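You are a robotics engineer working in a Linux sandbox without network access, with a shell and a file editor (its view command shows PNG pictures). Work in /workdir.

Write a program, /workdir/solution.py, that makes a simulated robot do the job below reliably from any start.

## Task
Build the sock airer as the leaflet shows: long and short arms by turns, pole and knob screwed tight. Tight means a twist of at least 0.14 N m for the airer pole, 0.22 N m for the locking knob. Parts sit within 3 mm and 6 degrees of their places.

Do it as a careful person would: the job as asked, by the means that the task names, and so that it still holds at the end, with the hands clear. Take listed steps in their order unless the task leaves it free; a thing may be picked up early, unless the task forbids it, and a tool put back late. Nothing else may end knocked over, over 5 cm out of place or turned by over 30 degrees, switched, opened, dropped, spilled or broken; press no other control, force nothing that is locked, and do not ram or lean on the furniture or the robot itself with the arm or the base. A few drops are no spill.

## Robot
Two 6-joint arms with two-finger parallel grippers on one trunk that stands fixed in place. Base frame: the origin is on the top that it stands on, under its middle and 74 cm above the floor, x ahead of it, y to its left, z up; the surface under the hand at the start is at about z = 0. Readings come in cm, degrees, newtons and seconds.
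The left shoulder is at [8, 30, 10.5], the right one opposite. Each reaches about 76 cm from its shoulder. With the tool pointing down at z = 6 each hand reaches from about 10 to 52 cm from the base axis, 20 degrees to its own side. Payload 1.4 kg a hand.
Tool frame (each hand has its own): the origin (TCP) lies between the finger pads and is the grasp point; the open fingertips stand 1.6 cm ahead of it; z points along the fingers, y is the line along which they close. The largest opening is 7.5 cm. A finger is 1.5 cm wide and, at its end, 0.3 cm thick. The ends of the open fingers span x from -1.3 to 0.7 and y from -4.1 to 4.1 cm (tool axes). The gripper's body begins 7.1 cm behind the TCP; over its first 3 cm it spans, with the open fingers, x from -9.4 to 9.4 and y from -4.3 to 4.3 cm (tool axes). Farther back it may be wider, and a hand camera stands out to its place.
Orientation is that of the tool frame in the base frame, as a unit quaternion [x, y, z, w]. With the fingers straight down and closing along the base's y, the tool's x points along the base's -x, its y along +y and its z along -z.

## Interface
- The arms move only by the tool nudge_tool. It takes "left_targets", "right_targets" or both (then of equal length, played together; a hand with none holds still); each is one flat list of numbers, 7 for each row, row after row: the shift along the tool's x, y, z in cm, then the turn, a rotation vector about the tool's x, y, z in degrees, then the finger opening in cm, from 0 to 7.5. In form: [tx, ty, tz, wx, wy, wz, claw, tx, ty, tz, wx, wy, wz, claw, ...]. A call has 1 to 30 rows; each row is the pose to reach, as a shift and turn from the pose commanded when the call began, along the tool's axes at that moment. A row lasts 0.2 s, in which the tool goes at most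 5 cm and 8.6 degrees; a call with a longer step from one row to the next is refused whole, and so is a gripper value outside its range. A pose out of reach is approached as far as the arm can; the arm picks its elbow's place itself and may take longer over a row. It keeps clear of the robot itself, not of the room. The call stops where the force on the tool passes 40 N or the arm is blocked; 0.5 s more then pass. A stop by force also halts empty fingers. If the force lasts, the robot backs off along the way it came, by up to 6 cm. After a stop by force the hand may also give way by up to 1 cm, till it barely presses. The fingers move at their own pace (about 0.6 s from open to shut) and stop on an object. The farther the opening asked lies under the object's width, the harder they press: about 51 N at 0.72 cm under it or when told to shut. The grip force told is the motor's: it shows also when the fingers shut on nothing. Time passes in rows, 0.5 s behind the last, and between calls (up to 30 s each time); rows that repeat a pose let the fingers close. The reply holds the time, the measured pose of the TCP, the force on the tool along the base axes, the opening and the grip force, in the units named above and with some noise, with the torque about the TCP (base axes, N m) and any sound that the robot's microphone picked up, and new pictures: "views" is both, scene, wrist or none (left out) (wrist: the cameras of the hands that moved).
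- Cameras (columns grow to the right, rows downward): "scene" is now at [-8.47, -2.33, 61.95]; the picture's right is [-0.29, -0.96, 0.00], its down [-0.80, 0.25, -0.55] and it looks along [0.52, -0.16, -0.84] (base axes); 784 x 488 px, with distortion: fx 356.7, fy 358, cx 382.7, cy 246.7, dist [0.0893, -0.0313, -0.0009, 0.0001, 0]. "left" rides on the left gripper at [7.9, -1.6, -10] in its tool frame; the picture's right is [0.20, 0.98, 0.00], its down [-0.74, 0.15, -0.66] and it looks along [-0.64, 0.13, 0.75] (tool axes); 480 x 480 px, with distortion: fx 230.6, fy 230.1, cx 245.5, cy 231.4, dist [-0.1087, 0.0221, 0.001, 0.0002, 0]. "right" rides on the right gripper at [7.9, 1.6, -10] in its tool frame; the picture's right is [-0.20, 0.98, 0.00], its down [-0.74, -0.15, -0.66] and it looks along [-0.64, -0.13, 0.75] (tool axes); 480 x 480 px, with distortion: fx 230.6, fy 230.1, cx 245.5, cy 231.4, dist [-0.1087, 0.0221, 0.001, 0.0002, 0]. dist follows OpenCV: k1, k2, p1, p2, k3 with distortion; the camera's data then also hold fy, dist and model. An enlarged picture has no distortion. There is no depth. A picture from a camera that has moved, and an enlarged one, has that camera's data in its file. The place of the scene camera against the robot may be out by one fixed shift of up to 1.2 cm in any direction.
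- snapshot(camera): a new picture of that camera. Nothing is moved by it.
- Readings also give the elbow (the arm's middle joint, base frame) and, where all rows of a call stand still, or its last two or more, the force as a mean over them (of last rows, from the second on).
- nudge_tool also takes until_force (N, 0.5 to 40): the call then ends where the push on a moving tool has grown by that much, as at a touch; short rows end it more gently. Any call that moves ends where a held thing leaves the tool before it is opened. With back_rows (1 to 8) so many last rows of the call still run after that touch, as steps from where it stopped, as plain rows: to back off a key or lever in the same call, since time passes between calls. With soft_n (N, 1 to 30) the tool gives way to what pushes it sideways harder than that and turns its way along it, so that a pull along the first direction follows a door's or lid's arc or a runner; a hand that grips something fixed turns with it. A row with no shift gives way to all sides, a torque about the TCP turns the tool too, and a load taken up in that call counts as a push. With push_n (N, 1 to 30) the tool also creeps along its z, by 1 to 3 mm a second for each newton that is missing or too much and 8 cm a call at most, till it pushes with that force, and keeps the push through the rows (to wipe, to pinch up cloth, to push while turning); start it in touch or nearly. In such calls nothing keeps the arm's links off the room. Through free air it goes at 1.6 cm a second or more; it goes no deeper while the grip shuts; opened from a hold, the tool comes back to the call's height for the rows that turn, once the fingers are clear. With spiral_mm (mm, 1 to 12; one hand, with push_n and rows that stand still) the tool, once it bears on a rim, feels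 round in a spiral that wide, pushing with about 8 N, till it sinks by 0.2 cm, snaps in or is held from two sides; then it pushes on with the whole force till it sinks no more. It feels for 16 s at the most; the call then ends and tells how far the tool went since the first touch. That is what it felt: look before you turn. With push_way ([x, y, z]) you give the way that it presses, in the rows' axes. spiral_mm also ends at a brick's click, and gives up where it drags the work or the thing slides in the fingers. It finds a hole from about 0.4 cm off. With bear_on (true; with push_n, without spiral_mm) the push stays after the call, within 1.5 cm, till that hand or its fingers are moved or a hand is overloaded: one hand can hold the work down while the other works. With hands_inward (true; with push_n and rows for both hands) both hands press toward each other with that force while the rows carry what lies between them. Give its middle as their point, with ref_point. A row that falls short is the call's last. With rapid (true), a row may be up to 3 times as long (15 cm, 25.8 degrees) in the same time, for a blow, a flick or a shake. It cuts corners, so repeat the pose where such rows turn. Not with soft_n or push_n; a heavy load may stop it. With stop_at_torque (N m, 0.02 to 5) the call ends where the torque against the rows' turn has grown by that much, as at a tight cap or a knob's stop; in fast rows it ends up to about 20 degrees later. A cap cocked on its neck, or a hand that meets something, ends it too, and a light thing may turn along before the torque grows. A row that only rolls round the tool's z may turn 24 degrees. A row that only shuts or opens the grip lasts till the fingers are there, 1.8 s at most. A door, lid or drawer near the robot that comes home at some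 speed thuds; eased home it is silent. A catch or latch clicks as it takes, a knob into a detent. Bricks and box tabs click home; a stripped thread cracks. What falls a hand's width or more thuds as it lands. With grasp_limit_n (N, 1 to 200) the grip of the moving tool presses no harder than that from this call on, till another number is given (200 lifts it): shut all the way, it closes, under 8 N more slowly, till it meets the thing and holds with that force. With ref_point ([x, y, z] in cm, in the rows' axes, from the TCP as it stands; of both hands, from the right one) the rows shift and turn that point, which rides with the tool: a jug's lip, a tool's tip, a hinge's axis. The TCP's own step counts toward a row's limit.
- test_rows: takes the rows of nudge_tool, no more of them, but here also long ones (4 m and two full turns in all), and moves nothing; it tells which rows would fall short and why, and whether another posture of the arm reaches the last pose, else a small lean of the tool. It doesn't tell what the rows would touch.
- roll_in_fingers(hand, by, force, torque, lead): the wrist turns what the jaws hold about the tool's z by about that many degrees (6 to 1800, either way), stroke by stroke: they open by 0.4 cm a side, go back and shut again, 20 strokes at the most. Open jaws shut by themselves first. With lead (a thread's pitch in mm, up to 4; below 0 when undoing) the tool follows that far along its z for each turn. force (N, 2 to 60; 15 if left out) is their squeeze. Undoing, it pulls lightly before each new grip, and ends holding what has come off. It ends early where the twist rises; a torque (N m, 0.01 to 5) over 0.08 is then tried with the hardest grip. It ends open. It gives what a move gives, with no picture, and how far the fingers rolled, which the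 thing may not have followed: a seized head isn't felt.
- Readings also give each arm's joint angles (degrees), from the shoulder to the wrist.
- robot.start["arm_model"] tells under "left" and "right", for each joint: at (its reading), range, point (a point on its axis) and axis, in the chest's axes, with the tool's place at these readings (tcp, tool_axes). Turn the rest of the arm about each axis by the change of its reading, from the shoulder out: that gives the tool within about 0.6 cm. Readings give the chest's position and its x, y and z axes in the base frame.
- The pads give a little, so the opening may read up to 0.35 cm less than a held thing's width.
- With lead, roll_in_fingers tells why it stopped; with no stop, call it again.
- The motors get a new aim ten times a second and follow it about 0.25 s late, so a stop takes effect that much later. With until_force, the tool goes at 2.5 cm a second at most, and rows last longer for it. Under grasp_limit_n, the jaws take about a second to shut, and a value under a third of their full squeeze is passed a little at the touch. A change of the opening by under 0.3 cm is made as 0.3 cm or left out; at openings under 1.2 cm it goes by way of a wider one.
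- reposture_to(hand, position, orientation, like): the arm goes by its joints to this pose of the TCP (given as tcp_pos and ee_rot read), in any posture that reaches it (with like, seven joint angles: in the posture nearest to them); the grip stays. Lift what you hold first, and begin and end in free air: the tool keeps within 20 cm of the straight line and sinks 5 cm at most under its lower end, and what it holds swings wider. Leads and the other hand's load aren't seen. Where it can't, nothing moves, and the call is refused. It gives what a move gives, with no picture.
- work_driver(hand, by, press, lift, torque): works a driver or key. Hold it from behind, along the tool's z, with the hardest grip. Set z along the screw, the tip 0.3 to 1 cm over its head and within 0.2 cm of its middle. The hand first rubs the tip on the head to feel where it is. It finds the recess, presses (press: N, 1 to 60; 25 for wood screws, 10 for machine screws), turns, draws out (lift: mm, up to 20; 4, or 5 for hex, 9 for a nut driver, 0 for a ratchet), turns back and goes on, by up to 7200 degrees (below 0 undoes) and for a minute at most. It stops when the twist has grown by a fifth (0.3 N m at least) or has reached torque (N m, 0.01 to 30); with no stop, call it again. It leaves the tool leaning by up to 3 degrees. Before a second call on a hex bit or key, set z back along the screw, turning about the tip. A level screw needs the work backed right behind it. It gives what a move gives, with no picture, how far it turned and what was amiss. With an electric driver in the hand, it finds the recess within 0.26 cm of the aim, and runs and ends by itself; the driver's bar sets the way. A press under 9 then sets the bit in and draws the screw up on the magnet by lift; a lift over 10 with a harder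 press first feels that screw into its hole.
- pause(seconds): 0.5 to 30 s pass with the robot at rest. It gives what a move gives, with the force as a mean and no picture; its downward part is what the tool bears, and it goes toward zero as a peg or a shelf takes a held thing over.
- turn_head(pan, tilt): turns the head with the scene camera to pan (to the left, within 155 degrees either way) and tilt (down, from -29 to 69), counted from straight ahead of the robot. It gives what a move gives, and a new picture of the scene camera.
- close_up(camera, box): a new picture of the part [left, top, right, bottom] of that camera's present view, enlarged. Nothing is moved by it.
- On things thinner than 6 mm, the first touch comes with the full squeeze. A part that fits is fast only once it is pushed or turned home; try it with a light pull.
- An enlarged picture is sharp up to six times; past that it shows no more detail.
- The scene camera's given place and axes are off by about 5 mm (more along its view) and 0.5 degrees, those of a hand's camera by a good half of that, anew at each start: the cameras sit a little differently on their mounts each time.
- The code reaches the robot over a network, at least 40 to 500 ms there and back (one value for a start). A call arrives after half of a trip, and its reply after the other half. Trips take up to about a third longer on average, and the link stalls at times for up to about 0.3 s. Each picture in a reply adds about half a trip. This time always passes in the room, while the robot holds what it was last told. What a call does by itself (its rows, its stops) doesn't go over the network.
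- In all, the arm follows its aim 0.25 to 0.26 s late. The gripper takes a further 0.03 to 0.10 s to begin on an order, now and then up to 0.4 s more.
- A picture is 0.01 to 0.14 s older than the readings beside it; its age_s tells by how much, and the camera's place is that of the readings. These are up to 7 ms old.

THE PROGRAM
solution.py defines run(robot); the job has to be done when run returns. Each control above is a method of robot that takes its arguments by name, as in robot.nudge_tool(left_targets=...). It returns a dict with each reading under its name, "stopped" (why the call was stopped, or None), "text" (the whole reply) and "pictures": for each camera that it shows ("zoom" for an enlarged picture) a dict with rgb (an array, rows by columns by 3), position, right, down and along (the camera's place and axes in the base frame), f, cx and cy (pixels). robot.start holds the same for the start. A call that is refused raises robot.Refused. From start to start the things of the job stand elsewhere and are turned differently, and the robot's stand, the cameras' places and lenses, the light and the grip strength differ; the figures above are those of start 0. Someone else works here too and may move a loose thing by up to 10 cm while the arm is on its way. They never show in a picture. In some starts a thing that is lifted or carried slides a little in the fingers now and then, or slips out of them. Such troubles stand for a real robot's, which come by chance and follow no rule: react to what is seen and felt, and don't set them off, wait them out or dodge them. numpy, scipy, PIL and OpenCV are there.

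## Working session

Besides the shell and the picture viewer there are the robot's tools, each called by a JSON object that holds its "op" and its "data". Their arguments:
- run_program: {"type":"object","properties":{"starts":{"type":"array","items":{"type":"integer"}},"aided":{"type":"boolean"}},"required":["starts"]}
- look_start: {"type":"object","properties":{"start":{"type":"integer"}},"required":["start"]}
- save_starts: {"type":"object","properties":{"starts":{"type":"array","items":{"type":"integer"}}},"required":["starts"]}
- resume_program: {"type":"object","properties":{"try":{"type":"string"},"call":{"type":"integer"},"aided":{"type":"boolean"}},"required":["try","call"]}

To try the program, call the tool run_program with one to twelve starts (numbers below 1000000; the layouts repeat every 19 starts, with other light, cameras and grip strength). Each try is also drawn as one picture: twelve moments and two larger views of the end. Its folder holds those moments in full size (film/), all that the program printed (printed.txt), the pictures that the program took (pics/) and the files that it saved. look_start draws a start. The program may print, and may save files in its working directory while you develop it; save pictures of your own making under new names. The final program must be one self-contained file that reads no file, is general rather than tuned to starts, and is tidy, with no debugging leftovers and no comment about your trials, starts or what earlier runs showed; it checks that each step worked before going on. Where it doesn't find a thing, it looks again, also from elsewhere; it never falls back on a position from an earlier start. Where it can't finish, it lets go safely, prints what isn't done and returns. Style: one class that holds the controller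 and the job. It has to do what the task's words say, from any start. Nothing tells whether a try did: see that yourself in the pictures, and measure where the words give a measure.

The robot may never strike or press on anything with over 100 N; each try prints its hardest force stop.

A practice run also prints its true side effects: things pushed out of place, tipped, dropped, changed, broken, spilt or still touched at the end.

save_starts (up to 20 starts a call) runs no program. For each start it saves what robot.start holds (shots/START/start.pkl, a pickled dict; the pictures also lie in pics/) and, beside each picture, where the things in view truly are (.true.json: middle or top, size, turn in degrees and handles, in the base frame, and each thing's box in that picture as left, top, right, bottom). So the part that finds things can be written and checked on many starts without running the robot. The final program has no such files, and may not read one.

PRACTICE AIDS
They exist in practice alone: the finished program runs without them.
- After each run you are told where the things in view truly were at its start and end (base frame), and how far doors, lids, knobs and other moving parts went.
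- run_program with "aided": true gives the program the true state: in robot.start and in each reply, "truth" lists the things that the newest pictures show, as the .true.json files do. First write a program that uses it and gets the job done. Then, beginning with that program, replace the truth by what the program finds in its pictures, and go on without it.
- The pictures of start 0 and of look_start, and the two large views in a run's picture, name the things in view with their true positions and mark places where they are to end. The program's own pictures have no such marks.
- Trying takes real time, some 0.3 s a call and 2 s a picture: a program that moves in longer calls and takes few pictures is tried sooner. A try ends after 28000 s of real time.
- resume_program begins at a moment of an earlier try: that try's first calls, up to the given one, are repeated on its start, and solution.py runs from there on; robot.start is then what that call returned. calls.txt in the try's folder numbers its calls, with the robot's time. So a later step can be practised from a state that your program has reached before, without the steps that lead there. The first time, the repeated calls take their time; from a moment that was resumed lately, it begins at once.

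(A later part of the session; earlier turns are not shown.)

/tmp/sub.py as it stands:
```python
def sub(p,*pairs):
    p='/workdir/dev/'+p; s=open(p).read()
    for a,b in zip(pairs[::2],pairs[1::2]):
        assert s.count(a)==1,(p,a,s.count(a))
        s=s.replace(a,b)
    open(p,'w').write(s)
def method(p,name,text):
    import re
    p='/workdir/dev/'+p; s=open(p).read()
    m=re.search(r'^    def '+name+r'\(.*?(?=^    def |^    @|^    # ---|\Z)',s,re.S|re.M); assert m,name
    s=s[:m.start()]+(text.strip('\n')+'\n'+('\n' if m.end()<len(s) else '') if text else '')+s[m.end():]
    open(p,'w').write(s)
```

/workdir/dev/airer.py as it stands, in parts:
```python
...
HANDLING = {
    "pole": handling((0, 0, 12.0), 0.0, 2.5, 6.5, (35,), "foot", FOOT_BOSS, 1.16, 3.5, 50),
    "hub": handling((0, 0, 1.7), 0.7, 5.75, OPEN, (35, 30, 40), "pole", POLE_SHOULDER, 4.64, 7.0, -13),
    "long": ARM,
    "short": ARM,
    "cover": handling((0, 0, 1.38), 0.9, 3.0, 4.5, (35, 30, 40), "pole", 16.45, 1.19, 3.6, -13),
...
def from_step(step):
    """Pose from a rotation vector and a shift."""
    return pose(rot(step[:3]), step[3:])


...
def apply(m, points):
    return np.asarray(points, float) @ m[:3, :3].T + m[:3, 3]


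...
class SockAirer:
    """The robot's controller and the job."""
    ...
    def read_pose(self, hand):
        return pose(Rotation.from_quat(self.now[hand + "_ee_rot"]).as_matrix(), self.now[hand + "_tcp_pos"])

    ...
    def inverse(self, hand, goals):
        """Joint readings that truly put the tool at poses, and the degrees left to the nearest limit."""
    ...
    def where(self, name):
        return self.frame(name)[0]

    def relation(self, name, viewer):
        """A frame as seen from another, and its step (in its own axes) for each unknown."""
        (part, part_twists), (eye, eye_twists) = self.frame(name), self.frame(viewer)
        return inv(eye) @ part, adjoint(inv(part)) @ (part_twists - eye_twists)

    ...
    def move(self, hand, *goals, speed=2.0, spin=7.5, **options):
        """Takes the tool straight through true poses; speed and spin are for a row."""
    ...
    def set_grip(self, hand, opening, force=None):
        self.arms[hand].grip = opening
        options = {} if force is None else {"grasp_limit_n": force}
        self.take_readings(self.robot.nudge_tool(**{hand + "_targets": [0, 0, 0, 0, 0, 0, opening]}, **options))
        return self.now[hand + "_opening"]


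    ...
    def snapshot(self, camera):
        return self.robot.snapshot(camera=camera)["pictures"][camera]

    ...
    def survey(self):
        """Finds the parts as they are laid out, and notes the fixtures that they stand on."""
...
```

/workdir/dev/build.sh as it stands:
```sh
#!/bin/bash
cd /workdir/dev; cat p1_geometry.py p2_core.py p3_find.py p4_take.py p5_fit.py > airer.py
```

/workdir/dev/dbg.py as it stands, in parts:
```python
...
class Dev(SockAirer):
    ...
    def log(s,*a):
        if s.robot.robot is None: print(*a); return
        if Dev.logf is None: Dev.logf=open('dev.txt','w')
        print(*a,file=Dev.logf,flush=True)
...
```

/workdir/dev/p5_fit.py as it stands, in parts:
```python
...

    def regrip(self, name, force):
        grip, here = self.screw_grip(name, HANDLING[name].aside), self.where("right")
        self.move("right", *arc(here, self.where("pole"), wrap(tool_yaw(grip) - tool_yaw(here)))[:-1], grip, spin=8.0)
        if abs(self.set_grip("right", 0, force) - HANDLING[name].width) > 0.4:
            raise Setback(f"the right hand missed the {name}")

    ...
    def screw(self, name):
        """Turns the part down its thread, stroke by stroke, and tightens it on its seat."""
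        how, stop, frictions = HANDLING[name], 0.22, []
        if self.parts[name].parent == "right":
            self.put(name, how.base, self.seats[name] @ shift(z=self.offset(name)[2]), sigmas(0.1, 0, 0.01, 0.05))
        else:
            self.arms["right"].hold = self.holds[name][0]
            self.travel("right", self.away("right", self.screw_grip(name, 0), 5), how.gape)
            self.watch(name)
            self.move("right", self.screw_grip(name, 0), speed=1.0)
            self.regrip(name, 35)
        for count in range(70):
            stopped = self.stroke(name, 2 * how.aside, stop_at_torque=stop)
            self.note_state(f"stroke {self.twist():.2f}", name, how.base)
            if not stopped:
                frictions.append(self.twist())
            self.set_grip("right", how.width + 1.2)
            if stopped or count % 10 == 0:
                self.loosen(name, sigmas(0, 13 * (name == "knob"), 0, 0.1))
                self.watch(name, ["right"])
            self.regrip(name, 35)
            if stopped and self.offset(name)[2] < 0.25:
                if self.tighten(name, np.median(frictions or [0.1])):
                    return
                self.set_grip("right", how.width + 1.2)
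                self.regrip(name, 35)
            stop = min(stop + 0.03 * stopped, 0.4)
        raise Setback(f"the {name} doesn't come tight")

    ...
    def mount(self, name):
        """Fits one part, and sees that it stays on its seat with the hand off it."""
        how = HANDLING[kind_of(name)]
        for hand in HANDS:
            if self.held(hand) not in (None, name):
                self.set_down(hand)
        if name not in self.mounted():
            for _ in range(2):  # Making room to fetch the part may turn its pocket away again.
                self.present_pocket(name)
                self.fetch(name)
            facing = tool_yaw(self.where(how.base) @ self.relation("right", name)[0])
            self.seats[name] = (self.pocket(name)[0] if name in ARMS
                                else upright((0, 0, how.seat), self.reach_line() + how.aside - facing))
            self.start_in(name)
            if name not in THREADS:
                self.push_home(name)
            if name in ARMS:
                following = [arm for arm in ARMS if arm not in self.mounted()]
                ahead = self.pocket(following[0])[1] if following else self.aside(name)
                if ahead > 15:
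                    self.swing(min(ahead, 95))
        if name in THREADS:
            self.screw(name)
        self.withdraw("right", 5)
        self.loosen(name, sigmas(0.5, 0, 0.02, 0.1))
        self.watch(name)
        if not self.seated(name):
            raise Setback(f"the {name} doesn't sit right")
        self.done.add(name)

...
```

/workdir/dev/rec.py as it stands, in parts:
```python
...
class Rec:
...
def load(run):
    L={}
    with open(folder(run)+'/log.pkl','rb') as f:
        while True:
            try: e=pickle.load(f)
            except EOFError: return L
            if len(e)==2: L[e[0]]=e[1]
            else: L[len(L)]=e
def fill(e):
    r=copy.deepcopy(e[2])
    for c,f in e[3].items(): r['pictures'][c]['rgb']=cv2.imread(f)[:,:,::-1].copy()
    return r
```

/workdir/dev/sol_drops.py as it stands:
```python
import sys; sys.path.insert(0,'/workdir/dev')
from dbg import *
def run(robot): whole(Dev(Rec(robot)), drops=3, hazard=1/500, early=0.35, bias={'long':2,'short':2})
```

```bash
cd /workdir; grep -E "   T |watch|crept|fit right" runs/046_start190/dev.txt | cut -c1-170 | sed -n '5,48p'; grep -c stroke runs/046_start190/dev.txt;  grep stroke runs/046_start190/dev.txt | cut -c1-150 | sed -n '1p;5p;10p;15p;20p;25p'
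```

```text
[30] fit right x3.4 pole:0.83 foot:0.91 sur 3.2
[30] watch pole off [-1.46  0.47  3.55] [-0.6  1.4  0. ] sd 0.05 F[-0.4, -0.3, 0.8] Tz -0.11 o2.36 g40.4 
[33] fit right x3.4 pole:0.93 foot:0.91 sur 1.6
[33] watch pole off [-0.2   0.15  1.83] [0.5 0.9 0.5] sd 0.01 F[0.3, -0.9, 1.1] Tz 0.04 o2.36 g40.4 
[41] crept pole off [-0.01  0.05  1.15] [ 0.2 -0.1 -0.2] sd 0.05 F[0.1, 1.0, 0.7] Tz -0.07 o2.36 g40.0 
[44] fit right x3.6 pole:0.96 foot:0.92 sur 2.5
[44] watch pole off [-0.    0.02  0.55] [ 0.1  0.1 -0.3] sd 0.01 F[5.4, -0.7, 5.5] Tz 0.03 o2.36 g40.2 
   T before [([33.0, -18.0, 13.3], 0), ([33.0, -18.0, 2.3], 0)] F [5.4, -0.7, 5.5] o 2.36 est [ 33.27 -18.46] inhand [ 0.14 -0.1  -0.41]
   T after [([32.5, -17.9, 13.3], 0), ([32.5, -17.9, 2.3], 0)] F [-3.2, -5.7, -4.4] o 2.36 est [ 33.27 -18.46] inhand [ 0.02  0.38 -0.38]
[49] fit right x3.6 pole:0.92 foot:0.93 sur 3.6
[49] watch pole off [-0.01  0.01  0.51] [  0.  -0. -99.] sd 0.02 F[-2.3, -2.6, -1.5] Tz 0.01 o3.65 g0.0 
   T before [([32.5, -17.9, 13.3], 0), ([32.5, -17.9, 2.3], 0)] F [-5.3, 2.3, 0.4] o 2.32 est [ 33.22 -18.49] inhand [ 0.51 -0.25 -0.21]
   T after [([32.5, -17.9, 13.3], 0), ([32.5, -17.9, 2.3], 0)] F [-4.9, -3.7, 3.1] o 2.32 est [ 33.22 -18.49] inhand [ 0.55  0.1  -0.29]
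   T before [([32.5, -17.9, 13.3], 0), ([32.5, -17.9, 2.3], 0)] F [0.4, 1.6, 1.2] o 2.36 est [ 33.22 -18.49] inhand [ 0.35 -0.22 -0.27]
   T after [([32.6, -17.9, 13.2], 0), ([32.5, -17.9, 2.3], 0)] F [-6.3, -3.2, 3.6] o 2.36 est [ 33.22 -18.49] inhand [ 0.47  0.14 -0.43]
   T before [([32.5, -17.9, 13.3], 0), ([32.5, -17.9, 2.3], 0)] F [-4.4, -0.1, 1.0] o 2.3 est [ 33.22 -18.49] inhand [ 0.54 -0.17 -0.34]
   T after [([32.6, -17.9, 13.2], 0), ([32.5, -17.9, 2.3], 0)] F [-8.1, -1.9, 2.5] o 2.3 est [ 33.22 -18.49] inhand [ 0.7   0.17 -0.51]
   T before [([32.5, -17.9, 13.2], 0), ([32.5, -17.9, 2.3], 0)] F [-4.8, 0.4, 0.3] o 2.32 est [ 33.22 -18.49] inhand [ 0.46 -0.18 -0.25]
   T after [([32.6, -17.9, 13.2], 0), ([32.5, -17.9, 2.3], 0)] F [-8.2, -0.1, 2.8] o 2.32 est [ 33.22 -18.49] inhand [ 0.64  0.19 -0.46]
   T before [([32.5, -17.9, 13.2], 0), ([32.5, -17.9, 2.3], 0)] F [-0.5, 2.1, 2.7] o 2.36 est [ 33.22 -18.49] inhand [ 0.32 -0.15 -0.15]
   T after [([32.6, -17.9, 13.2], 0), ([32.5, -17.9, 2.3], 0)] F [-6.3, -2.2, 3.6] o 2.36 est [ 33.22 -18.49] inhand [ 0.54  0.19 -0.36]
   T before [([32.6, -17.9, 13.2], 0), ([32.5, -17.9, 2.3], 0)] F [-6.6, 1.2, -0.1] o 2.38 est [ 33.22 -18.49] inhand [ 0.26 -0.15 -0.15]
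   T after [([32.6, -17.9, 13.2], 0), ([32.5, -17.9, 2.3], 0)] F [-8.4, -2.0, 8.8] o 2.36 est [ 33.22 -18.49] inhand [ 0.44  0.18 -0.39]
   T before [([32.5, -17.9, 13.2], 0), ([32.5, -17.9, 2.3], 0)] F [1.2, 3.4, 3.7] o 2.39 est [ 33.22 -18.49] inhand [ 0.12 -0.18 -0.13]
   T after [([32.6, -17.9, 13.2], 0), ([32.5, -17.9, 2.3], 0)] F [-7.4, -1.3, 8.8] o 2.38 est [ 33.22 -18.49] inhand [ 0.31  0.2  -0.32]
   T before [([32.6, -17.9, 13.2], 0), ([32.5, -17.9, 2.3], 0)] F [-3.4, 0.5, 2.1] o 2.32 est [ 33.22 -18.49] inhand [ 0.36 -0.17 -0.36]
   T after [([32.6, -17.9, 13.1], 0), ([32.5, -17.9, 2.3], 0)] F [-6.9, 2.2, 9.7] o 2.32 est [ 33.22 -18.49] inhand [ 0.6   0.21 -0.55]
   T before [([32.6, -17.9, 13.2], 0), ([32.5, -17.9, 2.3], 0)] F [-1.5, 4.1, 0.6] o 2.38 est [ 33.22 -18.49] inhand [ 0.34 -0.14 -0.15]
   T after [([32.6, -17.9, 13.1], 0), ([32.6, -17.9, 2.3], 0)] F [-9.8, -0.1, 10.7] o 2.34 est [ 33.22 -18.49] inhand [ 0.56  0.19 -0.39]
   T before [([32.6, -17.9, 13.2], 0), ([32.6, -17.9, 2.3], 0)] F [-3.3, 4.8, 1.3] o 2.38 est [ 33.22 -18.49] inhand [ 0.27 -0.11 -0.18]
   T after [([32.6, -17.9, 13.1], 0), ([32.6, -17.9, 2.3], 0)] F [-6.4, -1.7, 8.1] o 2.36 est [ 33.22 -18.49] inhand [ 0.52  0.21 -0.4 ]
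[110] fit right x3.6 pole:0.93 foot:0.93 sur 2.3
[110] watch pole off [-0.01  0.01  0.34] [-0.1 -0.1 -5.2] sd 0.02 F[-0.6, 0.0, 0.0] Tz -0.01 o3.65 g0.0 
   T before [([32.6, -17.9, 13.1], 0), ([32.6, -17.9, 2.3], 0)] F [-5.6, 0.7, -0.4] o 2.38 est [ 33.22 -18.5 ] inhand [ 0.1  -0.12 -0.28]
   T after [([32.6, -17.9, 13.1], 0), ([32.6, -17.9, 2.3], 0)] F [-6.8, -2.2, 5.8] o 2.38 est [ 33.22 -18.5 ] inhand [ 0.25  0.12 -0.46]
   T before [([32.6, -17.9, 13.1], 0), ([32.6, -17.9, 2.3], 0)] F [0.4, 2.9, 2.6] o 2.38 est [ 33.22 -18.5 ] inhand [ 0.21 -0.13 -0.15]
   T after [([32.6, -17.9, 13.1], 0), ([32.6, -17.9, 2.3], 0)] F [-7.5, -2.2, 4.0] o 2.39 est [ 33.22 -18.5 ] inhand [ 0.35  0.14 -0.35]
   T before [([32.6, -17.9, 13.1], 0), ([32.6, -17.9, 2.3], 0)] F [-5.8, 1.6, 1.4] o 2.36 est [ 33.22 -18.5 ] inhand [ 0.38 -0.14 -0.13]
   T after [([32.6, -17.9, 13.1], 0), ([32.6, -17.9, 2.3], 0)] F [-8.3, -1.9, 9.3] o 2.36 est [ 33.22 -18.5 ] inhand [ 0.56  0.12 -0.33]
   T before [([32.6, -17.9, 13.1], 0), ([32.6, -17.9, 2.3], 0)] F [-0.2, 0.4, 1.6] o 2.39 est [ 33.22 -18.5 ] inhand [ 0.23 -0.16 -0.1 ]
   T after [([32.6, -17.9, 13.0], 0), ([32.6, -17.9, 2.3], 0)] F [-8.2, -1.2, 10.1] o 2.39 est [ 33.22 -18.5 ] inhand [ 0.38  0.14 -0.3 ]
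   T before [([32.6, -17.9, 13.1], 0), ([32.6, -17.9, 2.3], 0)] F [1.3, 1.3, 1.8] o 2.39 est [ 33.22 -18.5 ] inhand [ 0.17 -0.14 -0.21]
   T after [([32.6, -17.9, 13.0], 0), ([32.6, -17.9, 2.3], 0)] F [-7.9, -1.5, 7.7] o 2.38 est [ 33.22 -18.5 ] inhand [ 0.37  0.15 -0.39]
   T before [([32.6, -17.9, 13.1], 0), ([32.6, -17.9, 2.3], 0)] F [1.4, 0.8, 3.5] o 2.38 est [ 33.22 -18.5 ] inhand [ 0.21 -0.15 -0.28]
30
[47] stroke 0.07 pole off [0.   0.   0.52] [  0.  -0. -99.] sd 0.05 F[-3.2, -5.7, -4.4] Tz 0.09 o2.36 g40.3 
[72] stroke 0.08 pole off [-0.01  0.01  0.38] [   0.    -0.  -135.6] sd 0.02 F[-8.2, -0.1, 2.8] Tz 0.12 o2.32 g32.7 
[102] stroke 0.02 pole off [-0.01  0.01  0.21] [-0.  -0.  93.3] sd 0.02 F[-9.8, -0.1, 10.7] Tz 0.07 o2.34 g30.9 
[133] stroke 0.07 pole off [-0.01  0.01  0.2 ] [ -0.   -0.1 -39.5] sd 0.02 F[-8.2, -1.2, 10.1] Tz 0.1 o2.39 g32.3 
[163] stroke 0.04 pole off [-0.01  0.01  0.03] [   0.1   -0.1 -171.2] sd 0.02 F[-8.2, -2.1, 6.6] Tz 0.08 o2.39 g31.1 
[194] stroke 0.04 pole off [-0.01  0.01  0.06] [-0.1 -0.1 55.3] sd 0.01 F[-5.3, 0.6, 9.1] Tz 0.06 o2.3 g33.6 
```

```bash
cd /workdir; cat > /tmp/c5.py <<'E'
import sys; sys.path.insert(0,'/workdir/dev')
from dbg import *
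run=sys.argv[1]; L=rec.load(run); s=SockAirer(SimpleNamespace(start=rec.fill(L[0]))); s.x[:]=0
cmd=s.read_pose('right'); prev=s.arms['right'].angles
for n,(name,kw,r,_) in L.items():
    if name=='nudge_tool' and 'right_targets' in kw and n<int(sys.argv[3]):
        rows=np.reshape(kw['right_targets'],(-1,7)); P=[cmd@from_step(np.r_[np.radians(x[3:6]),x[:3]]) for x in rows]
        Q=s.inverse('right',np.array([cmd]+P))[0]; cmd=P[-1]; s.now=r
        a=s.inverse('right',s.read_pose('right'))[0]
        if n==47: print(r['text'][:900])
        if n>int(sys.argv[2]): print(n,len(rows),'mv',(Q[-1]-Q[0]).round(0),'last',np.sign((Q[-1]-Q[-2]).round(2)).astype(int),'err',(a-Q[-1]).round(2),(s.read_pose('right')-cmd)[:3,3].round(2),r['right_opening'],r['stopped'] or '')
E
python /tmp/c5.py 046_start190 0 75
```

```text
2 18 mv [-68.  15. -28.  -8.  -0.  46.] last [-1  1 -1 -1 -1  1] err [-0.09 -0.69  1.18 -0.42  0.06 -0.58] [ 0.    0.31 -0.11] 7.51 
19 1 mv [0. 0. 0. 0. 0. 0.] last [0 0 0 0 0 0] err [-0.   -0.55  0.82 -0.26  0.04 -0.23] [ 0.06  0.21 -0.03] 6.5 
20 21 mv [ 81.  -1.  -0. -14.  -2.  -2.] last [ 1 -1  1 -1 -1 -1] err [ 0.05  0.17 -0.15  0.26  0.1   0.32] [-0.01  0.05 -0.09] 6.5 
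22 6 mv [ 1.  5.  3. -8.  1.  0.] last [ 1  1  1 -1  1  1] err [ 0.04 -0.18 -0.21  0.49 -0.14 -0.07] [-0.08  0.13  0.19] 6.5 
24 5 mv [-0.  4. -0. -4. -1. -1.] last [-1  1 -1 -1 -1 -1] err [ 0.17 -0.29  0.21  0.27  0.49  0.44] [-0.15  0.14  0.06] 6.5 
25 1 mv [0. 0. 0. 0. 0. 0.] last [0 0 0 0 0 0] err [ 0.25 -0.34  0.47 -0.57  0.42  0.37] [0.09 0.09 0.09] 2.36 
26 7 mv [-0. -4. -4.  9. -0. -0.] last [-1 -1 -1  1 -1 -1] err [ 0.23  0.09  0.44 -0.31  0.39  0.42] [ 0.05  0.1  -0.29] 2.36 
28 17 mv [ 45. -30.  30.  16. -29. -54.] last [ 1 -1  1  1 -1 -1] err [-0.22 -0.26  0.43 -0.38  0.34  0.18] [ 0.04 -0.2  -0.1 ] 2.36 
31 4 mv [ 2.  1.  4. -5. -1.  2.] last [ 1  1  1 -1 -1  1] err [ 0.05  0.09  0.09  0.19  0.75 -0.37] [-0.   -0.2  -0.17] 2.36 
34 1 mv [-0. -0.  1. -1. -0.  0.] last [-1 -1  1 -1 -1  1] err [ 0.03  0.08  0.14  0.24  0.62 -0.17] [-0.07 -0.19 -0.2 ] 2.36 
35 1 mv [-0. -0.  1. -1. -0. -0.] last [-1 -1  1 -1 -1 -1] err [0.38 0.22 0.05 0.3  0.74 0.08] [-0.13 -0.04 -0.23] 2.36 
36 1 mv [-0. -0.  0. -0. -0. -0.] last [-1 -1  1 -1 -1 -1] err [ 0.27 -0.11  0.43  0.07  0.67  0.19] [-0.19 -0.09 -0.25] 2.36 
37 1 mv [-0.  0. -0.  0. -0. -0.] last [-1  1 -1  1 -1 -1] err [ 0.29 -0.19  0.36  0.08  0.78  0.41] [-0.19 -0.1  -0.19] 2.36 
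38 1 mv [-0.  0.  0. -0. -0. -0.] last [-1  1  1 -1 -1 -1] err [ 0.32 -0.29  0.32  0.12  0.85  0.59] [-0.22 -0.11 -0.12] 2.36 
39 1 mv [-0.  0.  0. -0. -0. -0.] last [-1  1  1 -1 -1 -1] err [ 0.25 -0.15  0.1   0.11  0.71  0.55] [-0.12 -0.08 -0.06] 2.36 
40 1 mv [ 0. -0.  0. -0.  0. -0.] last [ 1 -1  1 -1  1 -1] err [ 0.17 -0.16  0.05  0.07  0.68  0.73] [-0.08 -0.09 -0.02] 2.36 
41 1 mv [ 0. -0.  0.  0.  0. -0.] last [ 1 -1  1  1  1 -1] err [ 0.05 -0.09  0.21  0.06  0.57  0.71] [-0.11 -0.14 -0.13] 2.36 
42 4 mv [ 0. -0.  1. -1.  0.  0.] last [ 0 -1  1 -1  0  0] err [ 0.16 -0.13  0.43 -0.18  0.6   0.82] [-0.13 -0.09 -0.21] 2.36 
46 14 mv [ 19.   1.  -1.   1.  61. 108.] last [ 1  1 -1  1  1  1] err [-0.16 -0.24  0.47  1.01  0.22 -0.66] [-0.47 -0.51 -0.2 ] 2.36 
48 1 mv [0. 0. 0. 0. 0. 0.] last [0 0 0 0 0 0] err [-0.11 -0.18  0.46  1.05  0.28 -0.74] [-0.48 -0.51 -0.22] 3.65 
50 14 mv [ -20.   -1.    0.   -1.  -61. -108.] last [-1  1 -1  1 -1 -1] err [ 0.14 -0.27  0.29 -0.23  0.2   0.44] [-0.08  0.01 -0.02] 3.67 
51 1 mv [0. 0. 0. 0. 0. 0.] last [0 0 0 0 0 0] err [ 0.04 -0.15  0.23  1.06 -0.91  0.4 ] [-0.63  0.14 -0.06] 2.32 
53 14 mv [ 19.  -0.   1.  -1.  63. 107.] last [ 1  1 -1  1  1  1] err [ 0.15 -0.66  0.52  1.13 -0.62 -0.46] [-0.71 -0.19 -0.12] 2.32 
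55 1 mv [0. 0. 0. 0. 0. 0.] last [0 0 0 0 0 0] err [ 0.18 -0.75  0.53  1.19 -0.62 -0.55] [-0.75 -0.2  -0.09] 3.73 
56 14 mv [ -19.    0.   -1.    1.  -62. -107.] last [-1  1 -1  1 -1 -1] err [ 0.14 -0.14  0.35 -0.14 -0.65  0.63] [-0.22  0.23 -0.05] 3.74 
57 1 mv [0. 0. 0. 0. 0. 0.] last [0 0 0 0 0 0] err [ 0.07 -0.17  0.38  1.22 -1.47  0.64] [-0.83  0.28 -0.1 ] 2.36 
59 14 mv [ 19.  -0.   1.  -1.  62. 107.] last [ 1  1 -1  1  1  1] err [ 0.14 -0.41  0.24  1.61 -1.09 -0.51] [-0.83 -0.11 -0.18] 2.36 
61 1 mv [0. 0. 0. 0. 0. 0.] last [0 0 0 0 0 0] err [ 0.03 -0.46  0.16  1.78 -1.19 -0.58] [-0.86 -0.16 -0.14] 3.74 
62 14 mv [ -19.   -0.   -1.    1.  -61. -107.] last [-1  1 -1  1 -1 -1] err [-0.01 -0.1   0.27 -0.31 -1.31  0.98] [-0.19  0.37  0.06] 3.76 
63 1 mv [0. 0. 0. 0. 0. 0.] last [0 0 0 0 0 0] err [ 0.08  0.14  0.15  1.28 -2.12  0.88] [-0.84  0.49 -0.07] 2.3 
65 14 mv [ 19.  -0.   1.  -1.  63. 106.] last [ 1  1 -1  1  1  1] err [ 0.12 -0.13 -0.18  1.78 -1.65 -0.38] [-0.79  0.1  -0.16] 2.3 
67 1 mv [0. 0. 0. 0. 0. 0.] last [0 0 0 0 0 0] err [ 0.01 -0.27 -0.16  1.84 -1.88 -0.6 ] [-0.84  0.07 -0.13] 3.71 
68 14 mv [ -19.   -0.   -1.    1.  -62. -107.] last [-1  1 -1  1 -1 -1] err [ 0.36  0.06  0.13 -0.21 -1.27  0.9 ] [-0.23  0.54  0.03] 3.71 
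69 1 mv [0. 0. 0. 0. 0. 0.] last [0 0 0 0 0 0] err [ 0.23  0.25 -0.04  1.44 -2.26  0.9 ] [-0.86  0.6  -0.04] 2.32 
71 14 mv [ 19.   0.   1.  -1.  62. 107.] last [ 1  1 -1  1  1  1] err [ 0.17 -0.27 -0.1   1.57 -1.78 -0.56] [-0.79  0.16 -0.13] 2.32 
73 1 mv [0. 0. 0. 0. 0. 0.] last [0 0 0 0 0 0] err [ 0.21 -0.42 -0.07  1.6  -2.06 -0.75] [-0.87  0.22 -0.1 ] 3.73 
74 14 mv [ -19.   -0.   -0.    1.  -62. -107.] last [-1  1 -1  1 -1 -1] err [ 0.19 -0.13  0.36 -0.19 -1.49  0.98] [-0.32  0.49  0.02] 3.73 
```

```bash
cd /workdir; python /tmp/c5.py 046_start190 75 240 | awk '$2>10' | sed -E 's/last \[[^]]*\]//' | awk 'NR%4==1' | cut -c1-150; echo; python /tmp/c5.py 046_start185 0 130 | sed -E 's/last \[[^]]*\]//' | cut -c1-150 | sed -n '1,45p'
```

```text
77 14 mv [ 19.   1.   0.   0.  62. 107.]  err [ 0.16 -0.43 -0.03  1.49 -1.83 -0.55] [-0.8   0.16 -0.08] 2.36 
89 14 mv [ 20.  -2.   4.  -4.  63. 108.]  err [-1.    0.02 -1.05  2.66 -4.24 -3.68] [-0.98 -0.02 -0.1 ] 2.38 
101 14 mv [ 21.   1.   2.   1.  64. 108.]  err [-3.41  1.56 -3.79  4.15 -9.88 -9.36] [-0.87  0.17 -0.09] 2.34 
114 14 mv [ 21.   8.  -5.  11.  64. 110.]  err [ -4.3    1.36  -3.97   3.55 -11.73 -12.38] [-0.89  0.1  -0.14] 2.38 
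126 14 mv [ 20.   8.  -5.  11.  63. 109.]  err [ -4.57   1.38  -4.13   3.46 -12.35 -12.96] [-0.83  0.14 -0.09] 2.36 
138 14 mv [ 21.   8.  -4.  11.  65. 110.]  err [ -7.14   1.34  -5.69   4.25 -18.38 -19.05] [-0.99  0.17 -0.05] 2.38 
150 14 mv [ 20.  15. -11.  22.  63. 115.]  err [ -8.13  -0.01  -5.19   1.78 -20.58 -24.37] [-0.97  0.14 -0.02] 2.38 
162 14 mv [ 20.  16. -11.  22.  63. 117.]  err [-11.29  -0.42  -6.78   2.03 -27.16 -30.81] [-0.99  0.06  0.02] 2.39 
175 14 mv [ 17.  20. -16.  31.  59. 121.]  err [-11.99  -1.23  -6.35  -0.72 -29.02 -35.4 ] [-0.88  0.2  -0.22] 2.32 
187 14 mv [ 17.  22. -17.  33.  59. 122.]  err [-11.84  -2.23  -5.46  -2.18 -28.37 -37.25] [-0.89  0.   -0.11] 2.36 
199 14 mv [ 17.  21. -16.  32.  58. 122.]  err [-11.6   -1.88  -5.93  -1.67 -27.84 -36.37] [-0.83  0.17  0.04] 2.38 
211 14 mv [ 17.  22. -17.  32.  59. 122.]  err [-11.74  -1.83  -5.97  -1.37 -28.36 -35.76] [-0.9   0.17 -0.05] 2.38 
223 14 mv [ 18.  22. -17.  33.  58. 122.]  err [-12.33  -4.78  -2.95  -6.35 -30.63 -45.68] [-0.88  0.14  0.06] 2.39 stopped in row 13 (right hand): th

2 18 mv [-74.  14. -26.  -8.  -0.  40.]  err [ 0.06 -0.06 -0.09  0.34 -0.09 -0.3 ] [0.09 0.09 0.06] 7.5 
19 1 mv [0. 0. 0. 0. 0. 0.]  err [ 0.1   0.02 -0.16  0.24  0.01 -0.12] [0.07 0.02 0.05] 6.5 
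20 21 mv [ 82.  -0.  -1. -14.  -1.  -2.]  err [-0.1   0.26 -0.47  0.43 -0.15  0.03] [-0.01 -0.03  0.01] 6.5 
22 6 mv [  0.   3.   6. -10.   0.  -0.]  err [-0.13 -0.1  -0.44  0.73 -0.4   0.07] [-0.11  0.09  0.22] 6.5 
24 5 mv [ 1.  4.  0. -4.  2.  2.]  err [-0.23 -0.12  0.02  0.24 -0.64 -0.31] [-0.11  0.02  0.04] 6.5 
25 1 mv [ 0.  0. -1.  1.  0.  0.]  err [-0.3  -0.21  0.37 -0.35 -0.93 -0.77] [-0.04 -0.04  0.01] 6.5 
26 1 mv [0. 0. 0. 0. 0. 0.]  err [-0.34 -0.29  0.62 -0.7  -0.55 -0.17] [-0.06 -0.14 -0.02] 2.38 
27 7 mv [-0. -4. -5.  9. -0. -0.]  err [-0.12 -0.07  0.49 -0.41 -0.48 -0.12] [ 0.02  0.02 -0.18] 2.38 
29 17 mv [ 46. -28.  27.  15. -27. -52.]  err [-0.01 -0.33  0.26 -0.07  0.55  0.24] [-0.06 -0.17 -0.01] 2.38 
32 4 mv [ 2. -2.  6. -5. -2.  1.]  err [ 0.11  0.13 -0.32  0.62  0.53 -0.34] [-0.06 -0.13  0.  ] 2.38 
35 1 mv [-1. -1.  1. -1. -1. -0.]  err [ 0.08  0.17 -0.15  0.69  0.46 -0.26] [-0.14 -0.15 -0.11] 2.38 
36 1 mv [-0. -0.  1. -1. -0.  0.]  err [ 0.13 -0.   -0.05  0.45  0.6  -0.26] [-0.1  -0.15 -0.07] 2.38 
37 1 mv [-0. -0.  1. -0. -0.  0.]  err [-0.04 -0.14  0.21  0.34  0.35 -0.22] [-0.15 -0.18 -0.12] 2.38 
38 1 mv [ 0.  0. -0.  0.  0. -0.]  err [-0.1  -0.25  0.46  0.11  0.23 -0.18] [-0.16 -0.17 -0.16] 2.38 
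39 4 mv [ 0. -0.  1. -1.  0.  0.]  err [-0.15 -0.23  0.33  0.23  0.18 -0.3 ] [-0.15 -0.19 -0.11] 2.38 
43 14 mv [ 20.   3.  -3.   4.  61. 108.]  err [ 0.12 -0.33  0.31  0.12  0.9  -0.63] [-0.08 -0.32  0.07] 2.38 
45 1 mv [0. 0. 0. 0. 0. 0.]  err [ 0.11 -0.26  0.23  0.08  0.47 -0.23] [-0.08 -0.16  0.04] 3.68 
time_s: 63.6
left_tcp_pos: [33.03, 37.0, 18.95]
left_ee_rot: [-0.086, 0.982, 0.017, 0.168]
left_contact_force: [2.0, 0.5, -0.3]
left_wrist_torque: [0.0, 0.06, 0.04]
left_opening: 7.5
left_grip_force: 0.0
left_joint angles: [-14.6, -5.1, 0.0, 94.5, 71.3, 88.8, -4.3]
left_elbow: [5.7, 29.91, 36.79]
right_tcp_pos: [33.32, -17.72, 15.71]
right_ee_rot: [-0.56, 0.77, 0.177, 0.249]
right_contact_force: [-4.4, 1.2, -3.2]
right_wrist_torque: [-0.04, -0.04, -0.04]
right_opening: 3.68
right_grip_force: 0.0
right_joint angles: [14.4, -8.1, 0.0, 107.2, 59.5, 60.9, -51.9]
right_elbow: [4.28, -30.4, 36.59]
right joints allow a turn about the tool's z of: [180.0, -60.0]
chest position: [-0.0, -0.0, 10.5]
chest axes: [[1.0, 0.0, 0.0], [0.0, 1.0, 0.0], [0.0, 0.0, 1.0]]
head pan, tilt: [-16.0, 54.9]
47 14 mv [ -21.   -2.    2.   -2.  -61. -110.]  err [-0.02 -0.21  0.25 -0.24  0.04  0.31] [-0.03 -0.02 -0.01] 3.68 
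48 1 mv [0. 0. 0. 0. 0. 0.]  err [-0.03 -0.19  0.26 -0.04 -0.08  0.  ] [-0.1  -0.02 -0.04] 2.4 
50 14 mv [ 20.   1.  -1.   1.  61. 109.]  err [ 0.04 -0.28  0.24 -0.05 -0.23 -0.47] [-0.13 -0.01 -0.01] 2.38 
52 1 mv [0. 0. 0. 0. 0. 0.]  err [ 0.01 -0.31  0.29 -0.04 -0.23 -0.37] [-0.14 -0.03 -0.02] 3.68 
53 14 mv [ -20.   -1.    0.   -1.  -60. -109.]  err [ 0.28 -0.29  0.29 -0.43  0.35  0.56] [-0.03  0.06 -0.  ] 3.68 
54 1 mv [0. 0. 0. 0. 0. 0.]  err [ 0.07 -0.19  0.03  0.16 -0.36  0.31] [-0.17  0.11  0.09] 2.38 
56 14 mv [ 20.   1.  -1.   2.  60. 109.]  err [ 0.09 -0.36  0.05  0.13 -0.49 -0.61] [-0.19  0.07  0.09] 2.38 
```

```bash
cd /workdir/dev; cat > /tmp/e2.py <<'E'
import sys; sys.path.insert(0,'/tmp')
from sub import *
sub('p5_fit.py',
"""    def regrip(self, name, force):
""",'''    def regrip(self, name):
        """Takes the open hand back round the part and shuts it, centred so that it doesn't drag the airer."""
''',
"""        if abs(self.set_grip("right", 0, force) - HANDLING""","""        for _ in range(2):
            if norm((self.where("right") - grip)[:3, 3]) > 0.25:
                self.move("right", grip)
        if abs(self.set_grip("right", 0, 35) - HANDLING""")
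p='/workdir/dev/p5_fit.py'; s=open(p).read().replace('self.regrip(name, 35)','self.regrip(name)'); open(p,'w').write(s)
E
python /tmp/e2.py; ./build.sh; cd ..; cat > solution.py <<'E'
import sys; sys.path.insert(0,'/workdir/dev')
from dbg import *
class D(Dev):
    k2=0
    def stroke(s,name,degrees,**o):
        if s.k2==0: s.tr('before',name)
        r=super().stroke(name,degrees,**o); s.k2+=1
        if degrees>10 and (s.k2 in (1,2,6,11) or r): s.tr(f'after{s.k2}',name)
        return r
    def tr(s,tag,name):
        T={t['name']:t for t in s.robot.snapshot(camera='scene').get('truth') or []}
        s.log('   T',tag,[(t['centre'][:2],t['tilt']) for n,t in T.items() if 'foot' in n or 'pole' in n],'F',s.now['right_contact_force'],'inhand',apply(s.relation(name,'right')[0],HANDLING[name].point).round(2))
def run(robot):
    s=D(Rec(robot)); s.survey()
    try: s.mount('pole'); s.tr('end','pole')
    except Setback as e: print(e)
E
```

```text
(no output)
```

{"op": "run_program", "data": {"starts": [190,180,181,182,187], "aided": true}}

```text
start 190: the program ran to its end; ended at 224 s after 123 calls; force stops 0; side effects: none; picture: runs/047_start190/film.png
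truly, at the start (base frame, cm): airer hub middle [59.9, 8.7, 1.6], turned 8.0 degrees; long airer arm middle [29.4, 17.6, 3.0], turned 0.0 degrees; long airer arm middle [29.4, 13.2, 3.0], turned 0.0 degrees; long airer arm middle [29.4, 8.8, 3.0], turned 0.0 degrees; long airer arm middle [29.4, 4.4, 3.0], turned 0.0 degrees; short airer arm middle [27.6, -40.4, 3.0], turned 0.0 degrees; short airer arm middle [27.6, -44.8, 3.0], turned 0.0 degrees; short airer arm middle [27.6, -49.2, 3.0], turned 0.0 degrees; short airer arm middle [27.6, -53.6, 3.0], turned 0.0 degrees; hub cover middle [42.6, -1.2, 0.7], turned -16.0 degrees; airer pole middle [47.5, -55.5, 10.4], turned -90.0 degrees; locking knob middle [38.8, -34.1, 1.6], turned -72.0 degrees; airer foot middle [33.0, -18.0, 2.3], turned -90.0 degrees
truly, at the end (base frame, cm): airer hub middle [59.9, 8.7, 1.6], turned 8.0 degrees; long airer arm middle [29.4, 17.6, 3.0], turned 0.0 degrees; long airer arm middle [29.4, 13.2, 3.0], turned 0.0 degrees; long airer arm middle [29.4, 8.8, 3.0], turned 0.0 degrees; long airer arm middle [29.4, 4.4, 3.0], turned 0.0 degrees; short airer arm middle [27.6, -40.4, 3.0], turned 0.0 degrees; short airer arm middle [27.6, -44.8, 3.0], turned 0.0 degrees; short airer arm middle [27.6, -49.2, 3.0], turned 0.0 degrees; short airer arm middle [27.6, -53.6, 3.0], turned 0.0 degrees; hub cover middle [42.6, -1.2, 0.7], turned -16.0 degrees; airer pole middle [32.9, -18.0, 12.8], turned 13.0 degrees; locking knob middle [38.8, -34.1, 1.6], turned -72.0 degrees; airer foot middle [32.9, -18.0, 2.3], turned -91.0 degrees; leaflet middle [63.0, -25.4, 13.3], turned -86.0 degrees
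The pole took a twist of 0.43 N m.

start 180: the program ran to its end; ended at 239 s after 128 calls; force stops 0; side effects: none; picture: runs/047_start180/film.png
truly, at the start (base frame, cm): airer hub middle [20.2, 15.7, 1.6], turned 176.0 degrees; long airer arm middle [29.4, 7.6, 3.0], turned 0.0 degrees; long airer arm middle [29.4, 3.2, 3.0], turned 0.0 degrees; long airer arm middle [29.4, -1.2, 3.0], turned 0.0 degrees; long airer arm middle [29.4, -5.6, 3.0], turned 0.0 degrees; short airer arm middle [27.6, -50.4, 3.0], turned 0.0 degrees; short airer arm middle [27.6, -54.8, 3.0], turned 0.0 degrees; short airer arm middle [27.6, -59.2, 3.0], turned 0.0 degrees; short airer arm middle [27.6, -63.6, 3.0], turned 0.0 degrees; hub cover middle [33.2, -14.5, 0.7], turned 94.0 degrees; airer pole middle [47.5, -65.5, 10.4], turned -90.0 degrees; locking knob middle [38.5, -54.9, 1.6], turned 31.0 degrees; airer foot middle [33.0, -28.0, 2.3], turned -90.0 degrees; leaflet middle [58.7, -14.7, 13.3], turned -87.0 degrees
truly, at the end (base frame, cm): airer hub middle [20.2, 15.7, 1.6], turned 176.0 degrees; long airer arm middle [29.4, 7.6, 3.0], turned 0.0 degrees; long airer arm middle [29.4, 3.2, 3.0], turned 0.0 degrees; long airer arm middle [29.4, -1.2, 3.0], turned 0.0 degrees; long airer arm middle [29.4, -5.6, 3.0], turned 0.0 degrees; short airer arm middle [27.6, -50.4, 3.0], turned 0.0 degrees; short airer arm middle [27.6, -54.8, 3.0], turned 0.0 degrees; short airer arm middle [27.6, -59.2, 3.0], turned 0.0 degrees; short airer arm middle [27.6, -63.6, 3.0], turned 0.0 degrees; hub cover middle [33.2, -14.5, 0.7], turned 94.0 degrees; airer pole middle [33.0, -28.0, 12.8], turned 10.0 degrees; locking knob middle [38.5, -54.9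, 1.6], turned 31.0 degrees; airer foot middle [33.0, -28.0, 2.3], turned -90.0 degrees; leaflet middle [58.7, -14.7, 13.3], turned -87.0 degrees
The pole took a twist of 0.35 N m.

start 181: the program ran to its end; ended at 266 s after 126 calls; force stops 0; side effects: none; picture: runs/047_start181/film.png
truly, at the start (base frame, cm): airer hub middle [50.8, 15.0, 1.6], turned -21.0 degrees; long airer arm middle [29.4, 17.6, 3.0], turned 0.0 degrees; long airer arm middle [29.4, 13.2, 3.0], turned 0.0 degrees; long airer arm middle [29.4, 8.8, 3.0], turned 0.0 degrees; long airer arm middle [29.4, 4.4, 3.0], turned 0.0 degrees; short airer arm middle [27.6, -40.4, 3.0], turned 0.0 degrees; short airer arm middle [27.6, -44.8, 3.0], turned 0.0 degrees; short airer arm middle [27.6, -49.2, 3.0], turned 0.0 degrees; short airer arm middle [27.6, -53.6, 3.0], turned 0.0 degrees; hub cover middle [36.9, -1.3, 0.7], turned 10.0 degrees; airer pole middle [47.5, -55.5, 10.4], turned -90.0 degrees; locking knob middle [50.5, -44.1, 2.6], turned 47.0 degrees; airer foot middle [33.0, -18.0, 2.3], turned -90.0 degrees
truly, at the end (base frame, cm): airer hub middle [50.8, 15.0, 1.6], turned -21.0 degrees; long airer arm middle [29.4, 17.6, 3.0], turned 0.0 degrees; long airer arm middle [29.4, 13.2, 3.0], turned 0.0 degrees; long airer arm middle [29.4, 8.8, 3.0], turned 0.0 degrees; long airer arm middle [29.4, 4.4, 3.0], turned 0.0 degrees; short airer arm middle [27.6, -40.4, 3.0], turned 0.0 degrees; short airer arm middle [27.6, -44.8, 3.0], turned 0.0 degrees; short airer arm middle [27.6, -49.2, 3.0], turned 0.0 degrees; short airer arm middle [27.6, -53.6, 3.0], turned 0.0 degrees; hub cover middle [36.9, -1.3, 0.7], turned 10.0 degrees; airer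 pole middle [32.8, -18.0, 12.8], turned 12.0 degrees; locking knob middle [50.5, -44.1, 2.6], turned 47.0 degrees; airer foot middle [32.8, -18.0, 2.3], turned -91.0 degrees; leaflet middle [61.9, -16.2, 13.3], turned -80.0 degrees
The pole took a twist of 0.27 N m.

start 182: the program ran to its end; ended at 218 s after 119 calls; force stops 0; side effects: none; picture: runs/047_start182/film.png
truly, at the start (base frame, cm): airer hub middle [54.6, 17.5, 1.6], turned -70.0 degrees; long airer arm middle [29.4, 17.6, 3.0], turned 0.0 degrees; long airer arm middle [29.4, 13.2, 3.0], turned 0.0 degrees; long airer arm middle [29.4, 8.8, 3.0], turned 0.0 degrees; long airer arm middle [29.4, 4.4, 3.0], turned 0.0 degrees; short airer arm middle [27.6, -40.4, 3.0], turned 0.0 degrees; short airer arm middle [27.6, -44.8, 3.0], turned 0.0 degrees; short airer arm middle [27.6, -49.2, 3.0], turned 0.0 degrees; short airer arm middle [27.6, -53.6, 3.0], turned 0.0 degrees; hub cover middle [43.3, 1.8, 0.7], turned 48.0 degrees; airer pole middle [47.5, -55.5, 10.4], turned -90.0 degrees; locking knob middle [45.4, -42.3, 2.6], turned 139.0 degrees; airer foot middle [33.0, -18.0, 2.3], turned -90.0 degrees
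truly, at the end (base frame, cm): airer hub middle [54.6, 17.5, 1.6], turned -70.0 degrees; long airer arm middle [29.4, 17.6, 3.0], turned 0.0 degrees; long airer arm middle [29.4, 13.2, 3.0], turned 0.0 degrees; long airer arm middle [29.4, 8.8, 3.0], turned 0.0 degrees; long airer arm middle [29.4, 4.4, 3.0], turned 0.0 degrees; short airer arm middle [27.6, -40.4, 3.0], turned 0.0 degrees; short airer arm middle [27.6, -44.8, 3.0], turned 0.0 degrees; short airer arm middle [27.6, -49.2, 3.0], turned 0.0 degrees; short airer arm middle [27.6, -53.6, 3.0], turned 0.0 degrees; hub cover middle [43.3, 1.8, 0.7], turned 48.0 degrees; airer pole middle [33.0, -18.0, 12.8], turned -35.0 degrees; locking knob middle [45.4, -42.3, 2.6], turned 139.0 degrees; airer foot middle [33.0, -18.0, 2.3], turned -90.0 degrees; leaflet middle [63.6, -13.6, 13.3], turned -94.0 degrees
The pole took a twist of 0.28 N m.

start 187: the program ran to its end; ended at 235 s after 125 calls; force stops 0; side effects: none; picture: runs/047_start187/film.png
truly, at the start (base frame, cm): airer hub middle [42.6, 14.6, 1.6], turned 119.0 degrees; long airer arm middle [29.4, 7.6, 3.0], turned 0.0 degrees; long airer arm middle [29.4, 3.2, 3.0], turned 0.0 degrees; long airer arm middle [29.4, -1.2, 3.0], turned 0.0 degrees; long airer arm middle [29.4, -5.6, 3.0], turned 0.0 degrees; short airer arm middle [27.6, -50.4, 3.0], turned 0.0 degrees; short airer arm middle [27.6, -54.8, 3.0], turned 0.0 degrees; short airer arm middle [27.6, -59.2, 3.0], turned 0.0 degrees; short airer arm middle [27.6, -63.6, 3.0], turned 0.0 degrees; hub cover middle [42.6, -13.9, 0.7], turned 1.0 degrees; airer pole middle [47.5, -65.5, 10.4], turned -90.0 degrees; locking knob middle [38.8, -40.6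, 1.6], turned 152.0 degrees; airer foot middle [33.0, -28.0, 2.3], turned -90.0 degrees; leaflet middle [63.3, -29.0, 13.3], turned -91.0 degrees
truly, at the end (base frame, cm): airer hub middle [42.6, 14.6, 1.6], turned 119.0 degrees; long airer arm middle [29.4, 7.6, 3.0], turned 0.0 degrees; long airer arm middle [29.4, 3.2, 3.0], turned 0.0 degrees; long airer arm middle [29.4, -1.2, 3.0], turned 0.0 degrees; long airer arm middle [29.4, -5.6, 3.0], turned 0.0 degrees; short airer arm middle [27.6, -50.4, 3.0], turned 0.0 degrees; short airer arm middle [27.6, -54.8, 3.0], turned 0.0 degrees; short airer arm middle [27.6, -59.2, 3.0], turned 0.0 degrees; short airer arm middle [27.6, -63.6, 3.0], turned 0.0 degrees; hub cover middle [42.6, -13.9, 0.7], turned 1.0 degrees; airer pole middle [33.0, -28.0, 12.8], turned 6.0 degrees; locking knob middle [38.8, -40.6, 1.6], turned 152.0 degrees; airer foot middle [33.0, -28.0, 2.3], turned -90.0 degrees; leaflet middle [63.3, -29.0, 13.3], turned -91.0 degrees
The pole took a twist of 0.31 N m.
```

```bash
cd /workdir; for n in 190 180 181 182 187; do echo $n $(grep -c "stroke" runs/047_start$n/dev.txt); grep "   T " runs/047_start$n/dev.txt | cut -c1-140; done
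```

```text
190 15
   T before [([33.0, -18.0], 0), ([33.0, -18.0], 0)] F [3.9, -0.7, 6.8] inhand [ 0.1  -0.12 -0.4 ]
   T after1 [([33.0, -18.0], 0), ([33.0, -18.0], 0)] F [-3.1, -6.8, -5.8] inhand [ 0.29  0.24 -0.57]
   T after2 [([33.0, -18.0], 0), ([33.0, -18.0], 0)] F [-0.3, -3.0, -0.1] inhand [ 0.18  0.   -0.18]
   T after6 [([32.9, -18.0], 0), ([32.9, -18.0], 0)] F [-2.7, -6.8, -0.3] inhand [-0.06 -0.01 -0.  ]
   T after11 [([32.9, -18.0], 0), ([32.9, -18.0], 0)] F [-2.9, -6.8, 0.1] inhand [-0.03 -0.01  0.02]
   T after15 [([32.9, -18.0], 0), ([32.9, -18.0], 0)] F [-1.4, 2.2, -0.2] inhand [ 0.04  0.03 -0.05]
   T end [([32.9, -18.0], 0), ([32.9, -18.0], 0)] F [2.0, 1.1, -0.9] inhand [-0.02  0.13  4.85]
180 15
   T before [([33.0, -28.0], 0), ([33.0, -28.0], 0)] F [0.6, -1.3, -0.2] inhand [ 0.29 -0.02  0.13]
   T after1 [([33.0, -28.0], 0), ([33.0, -28.0], 0)] F [-1.3, -3.5, -4.8] inhand [0.25 0.01 0.18]
   T after2 [([33.0, -28.0], 0), ([33.0, -28.0], 0)] F [0.0, 1.8, 5.6] inhand [ 0.07  0.05 -0.05]
   T after6 [([33.0, -28.0], 0), ([33.0, -28.0], 0)] F [-1.8, -2.4, -0.6] inhand [-0.01 -0.03 -0.01]
   T after11 [([33.0, -28.0], 0), ([33.0, -28.0], 0)] F [-1.2, -2.7, -0.4] inhand [-0.05 -0.02  0.07]
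   T after15 [([33.0, -28.0], 0), ([33.0, -28.0], 0)] F [1.6, 1.3, 1.1] inhand [-0.03 -0.04 -0.  ]
   T end [([33.0, -28.0], 0), ([33.0, -28.0], 0)] F [-0.4, 1.0, -2.7] inhand [-0.11  0.06  4.86]
181 15
   T before [([33.0, -18.0], 0), ([33.0, -18.0], 0)] F [2.6, 0.0, 0.8] inhand [ 0.07 -0.15 -0.44]
   T after1 [([32.8, -18.0], 0), ([32.8, -18.0], 0)] F [-2.3, -6.6, -6.4] inhand [ 0.17  0.2  -0.56]
   T after2 [([32.8, -18.0], 0), ([32.8, -18.0], 0)] F [-2.6, -6.1, -0.1] inhand [ 0.03 -0.05 -0.01]
   T after6 [([32.8, -18.0], 0), ([32.8, -18.0], 0)] F [-1.8, -5.3, 0.0] inhand [ 0.15 -0.04 -0.13]
   T after11 [([32.8, -18.0], 0), ([32.8, -18.0], 0)] F [-2.8, -5.5, 0.9] inhand [ 0.07 -0.03 -0.03]
   T after15 [([32.8, -18.0], 0), ([32.8, -18.0], 0)] F [0.8, 0.3, -0.6] inhand [-0.07 -0.12 -0.  ]
   T end [([32.8, -18.0], 0), ([32.8, -18.0], 0)] F [-2.1, 0.8, -3.9] inhand [0.07 0.04 4.88]
182 15
   T before [([33.0, -18.0], 0), ([33.0, -18.0], 0)] F [1.6, 0.5, 1.8] inhand [ 0.08  0.06 -0.2 ]
   T after1 [([33.0, -18.0], 0), ([33.0, -18.0], 0)] F [-2.2, -6.8, -10.7] inhand [ 0.06  0.13 -0.35]
   T after2 [([33.0, -18.0], 0), ([33.0, -18.0], 0)] F [-1.4, -5.2, -0.5] inhand [ 0.03  0.05 -0.06]
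   T after6 [([33.0, -18.0], 0), ([33.0, -18.0], 0)] F [-1.5, -0.3, -0.6] inhand [0.07 0.1  0.07]
   T after11 [([33.0, -18.0], 0), ([33.0, -18.0], 0)] F [-2.2, -5.4, 0.6] inhand [-0.02  0.01  0.01]
   T after15 [([33.0, -18.0], 0), ([33.0, -18.0], 0)] F [1.7, 2.3, 2.3] inhand [ 0.14  0.04 -0.15]
   T end [([33.0, -18.0], 0), ([33.0, -18.0], 0)] F [-1.4, 1.4, -2.7] inhand [-0.01  0.02  5.03]
187 15
   T before [([32.9, -28.0], 0), ([33.0, -28.0], 0)] F [1.6, -1.5, 0.9] inhand [-0.02 -0.03 -0.02]
   T after1 [([33.0, -28.0], 0), ([33.0, -28.0], 0)] F [-3.5, -2.7, -2.6] inhand [ 0.08  0.05 -0.13]
   T after2 [([33.0, -28.0], 0), ([33.0, -28.0], 0)] F [-2.7, -1.8, 2.2] inhand [0.06 0.03 0.  ]
   T after6 [([33.0, -28.0], 0), ([33.0, -28.0], 0)] F [-4.5, -1.7, -0.5] inhand [0.11 0.06 0.03]
   T after11 [([33.0, -28.0], 0), ([33.0, -28.0], 0)] F [-1.9, -2.1, -0.1] inhand [-0.14  0.02  0.02]
   T after15 [([33.0, -28.0], 0), ([33.0, -28.0], 0)] F [2.6, 1.3, 1.8] inhand [0.03 0.05 0.07]
   T end [([33.0, -28.0], 0), ([33.0, -28.0], 0)] F [-1.4, 1.7, -3.1] inhand [0.08 0.05 5.15]
```

```bash
cd /workdir; cp dev/airer.py dev/airer_048.py; cp dev/sol_drops.py solution.py
```

```text
(no output)
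```

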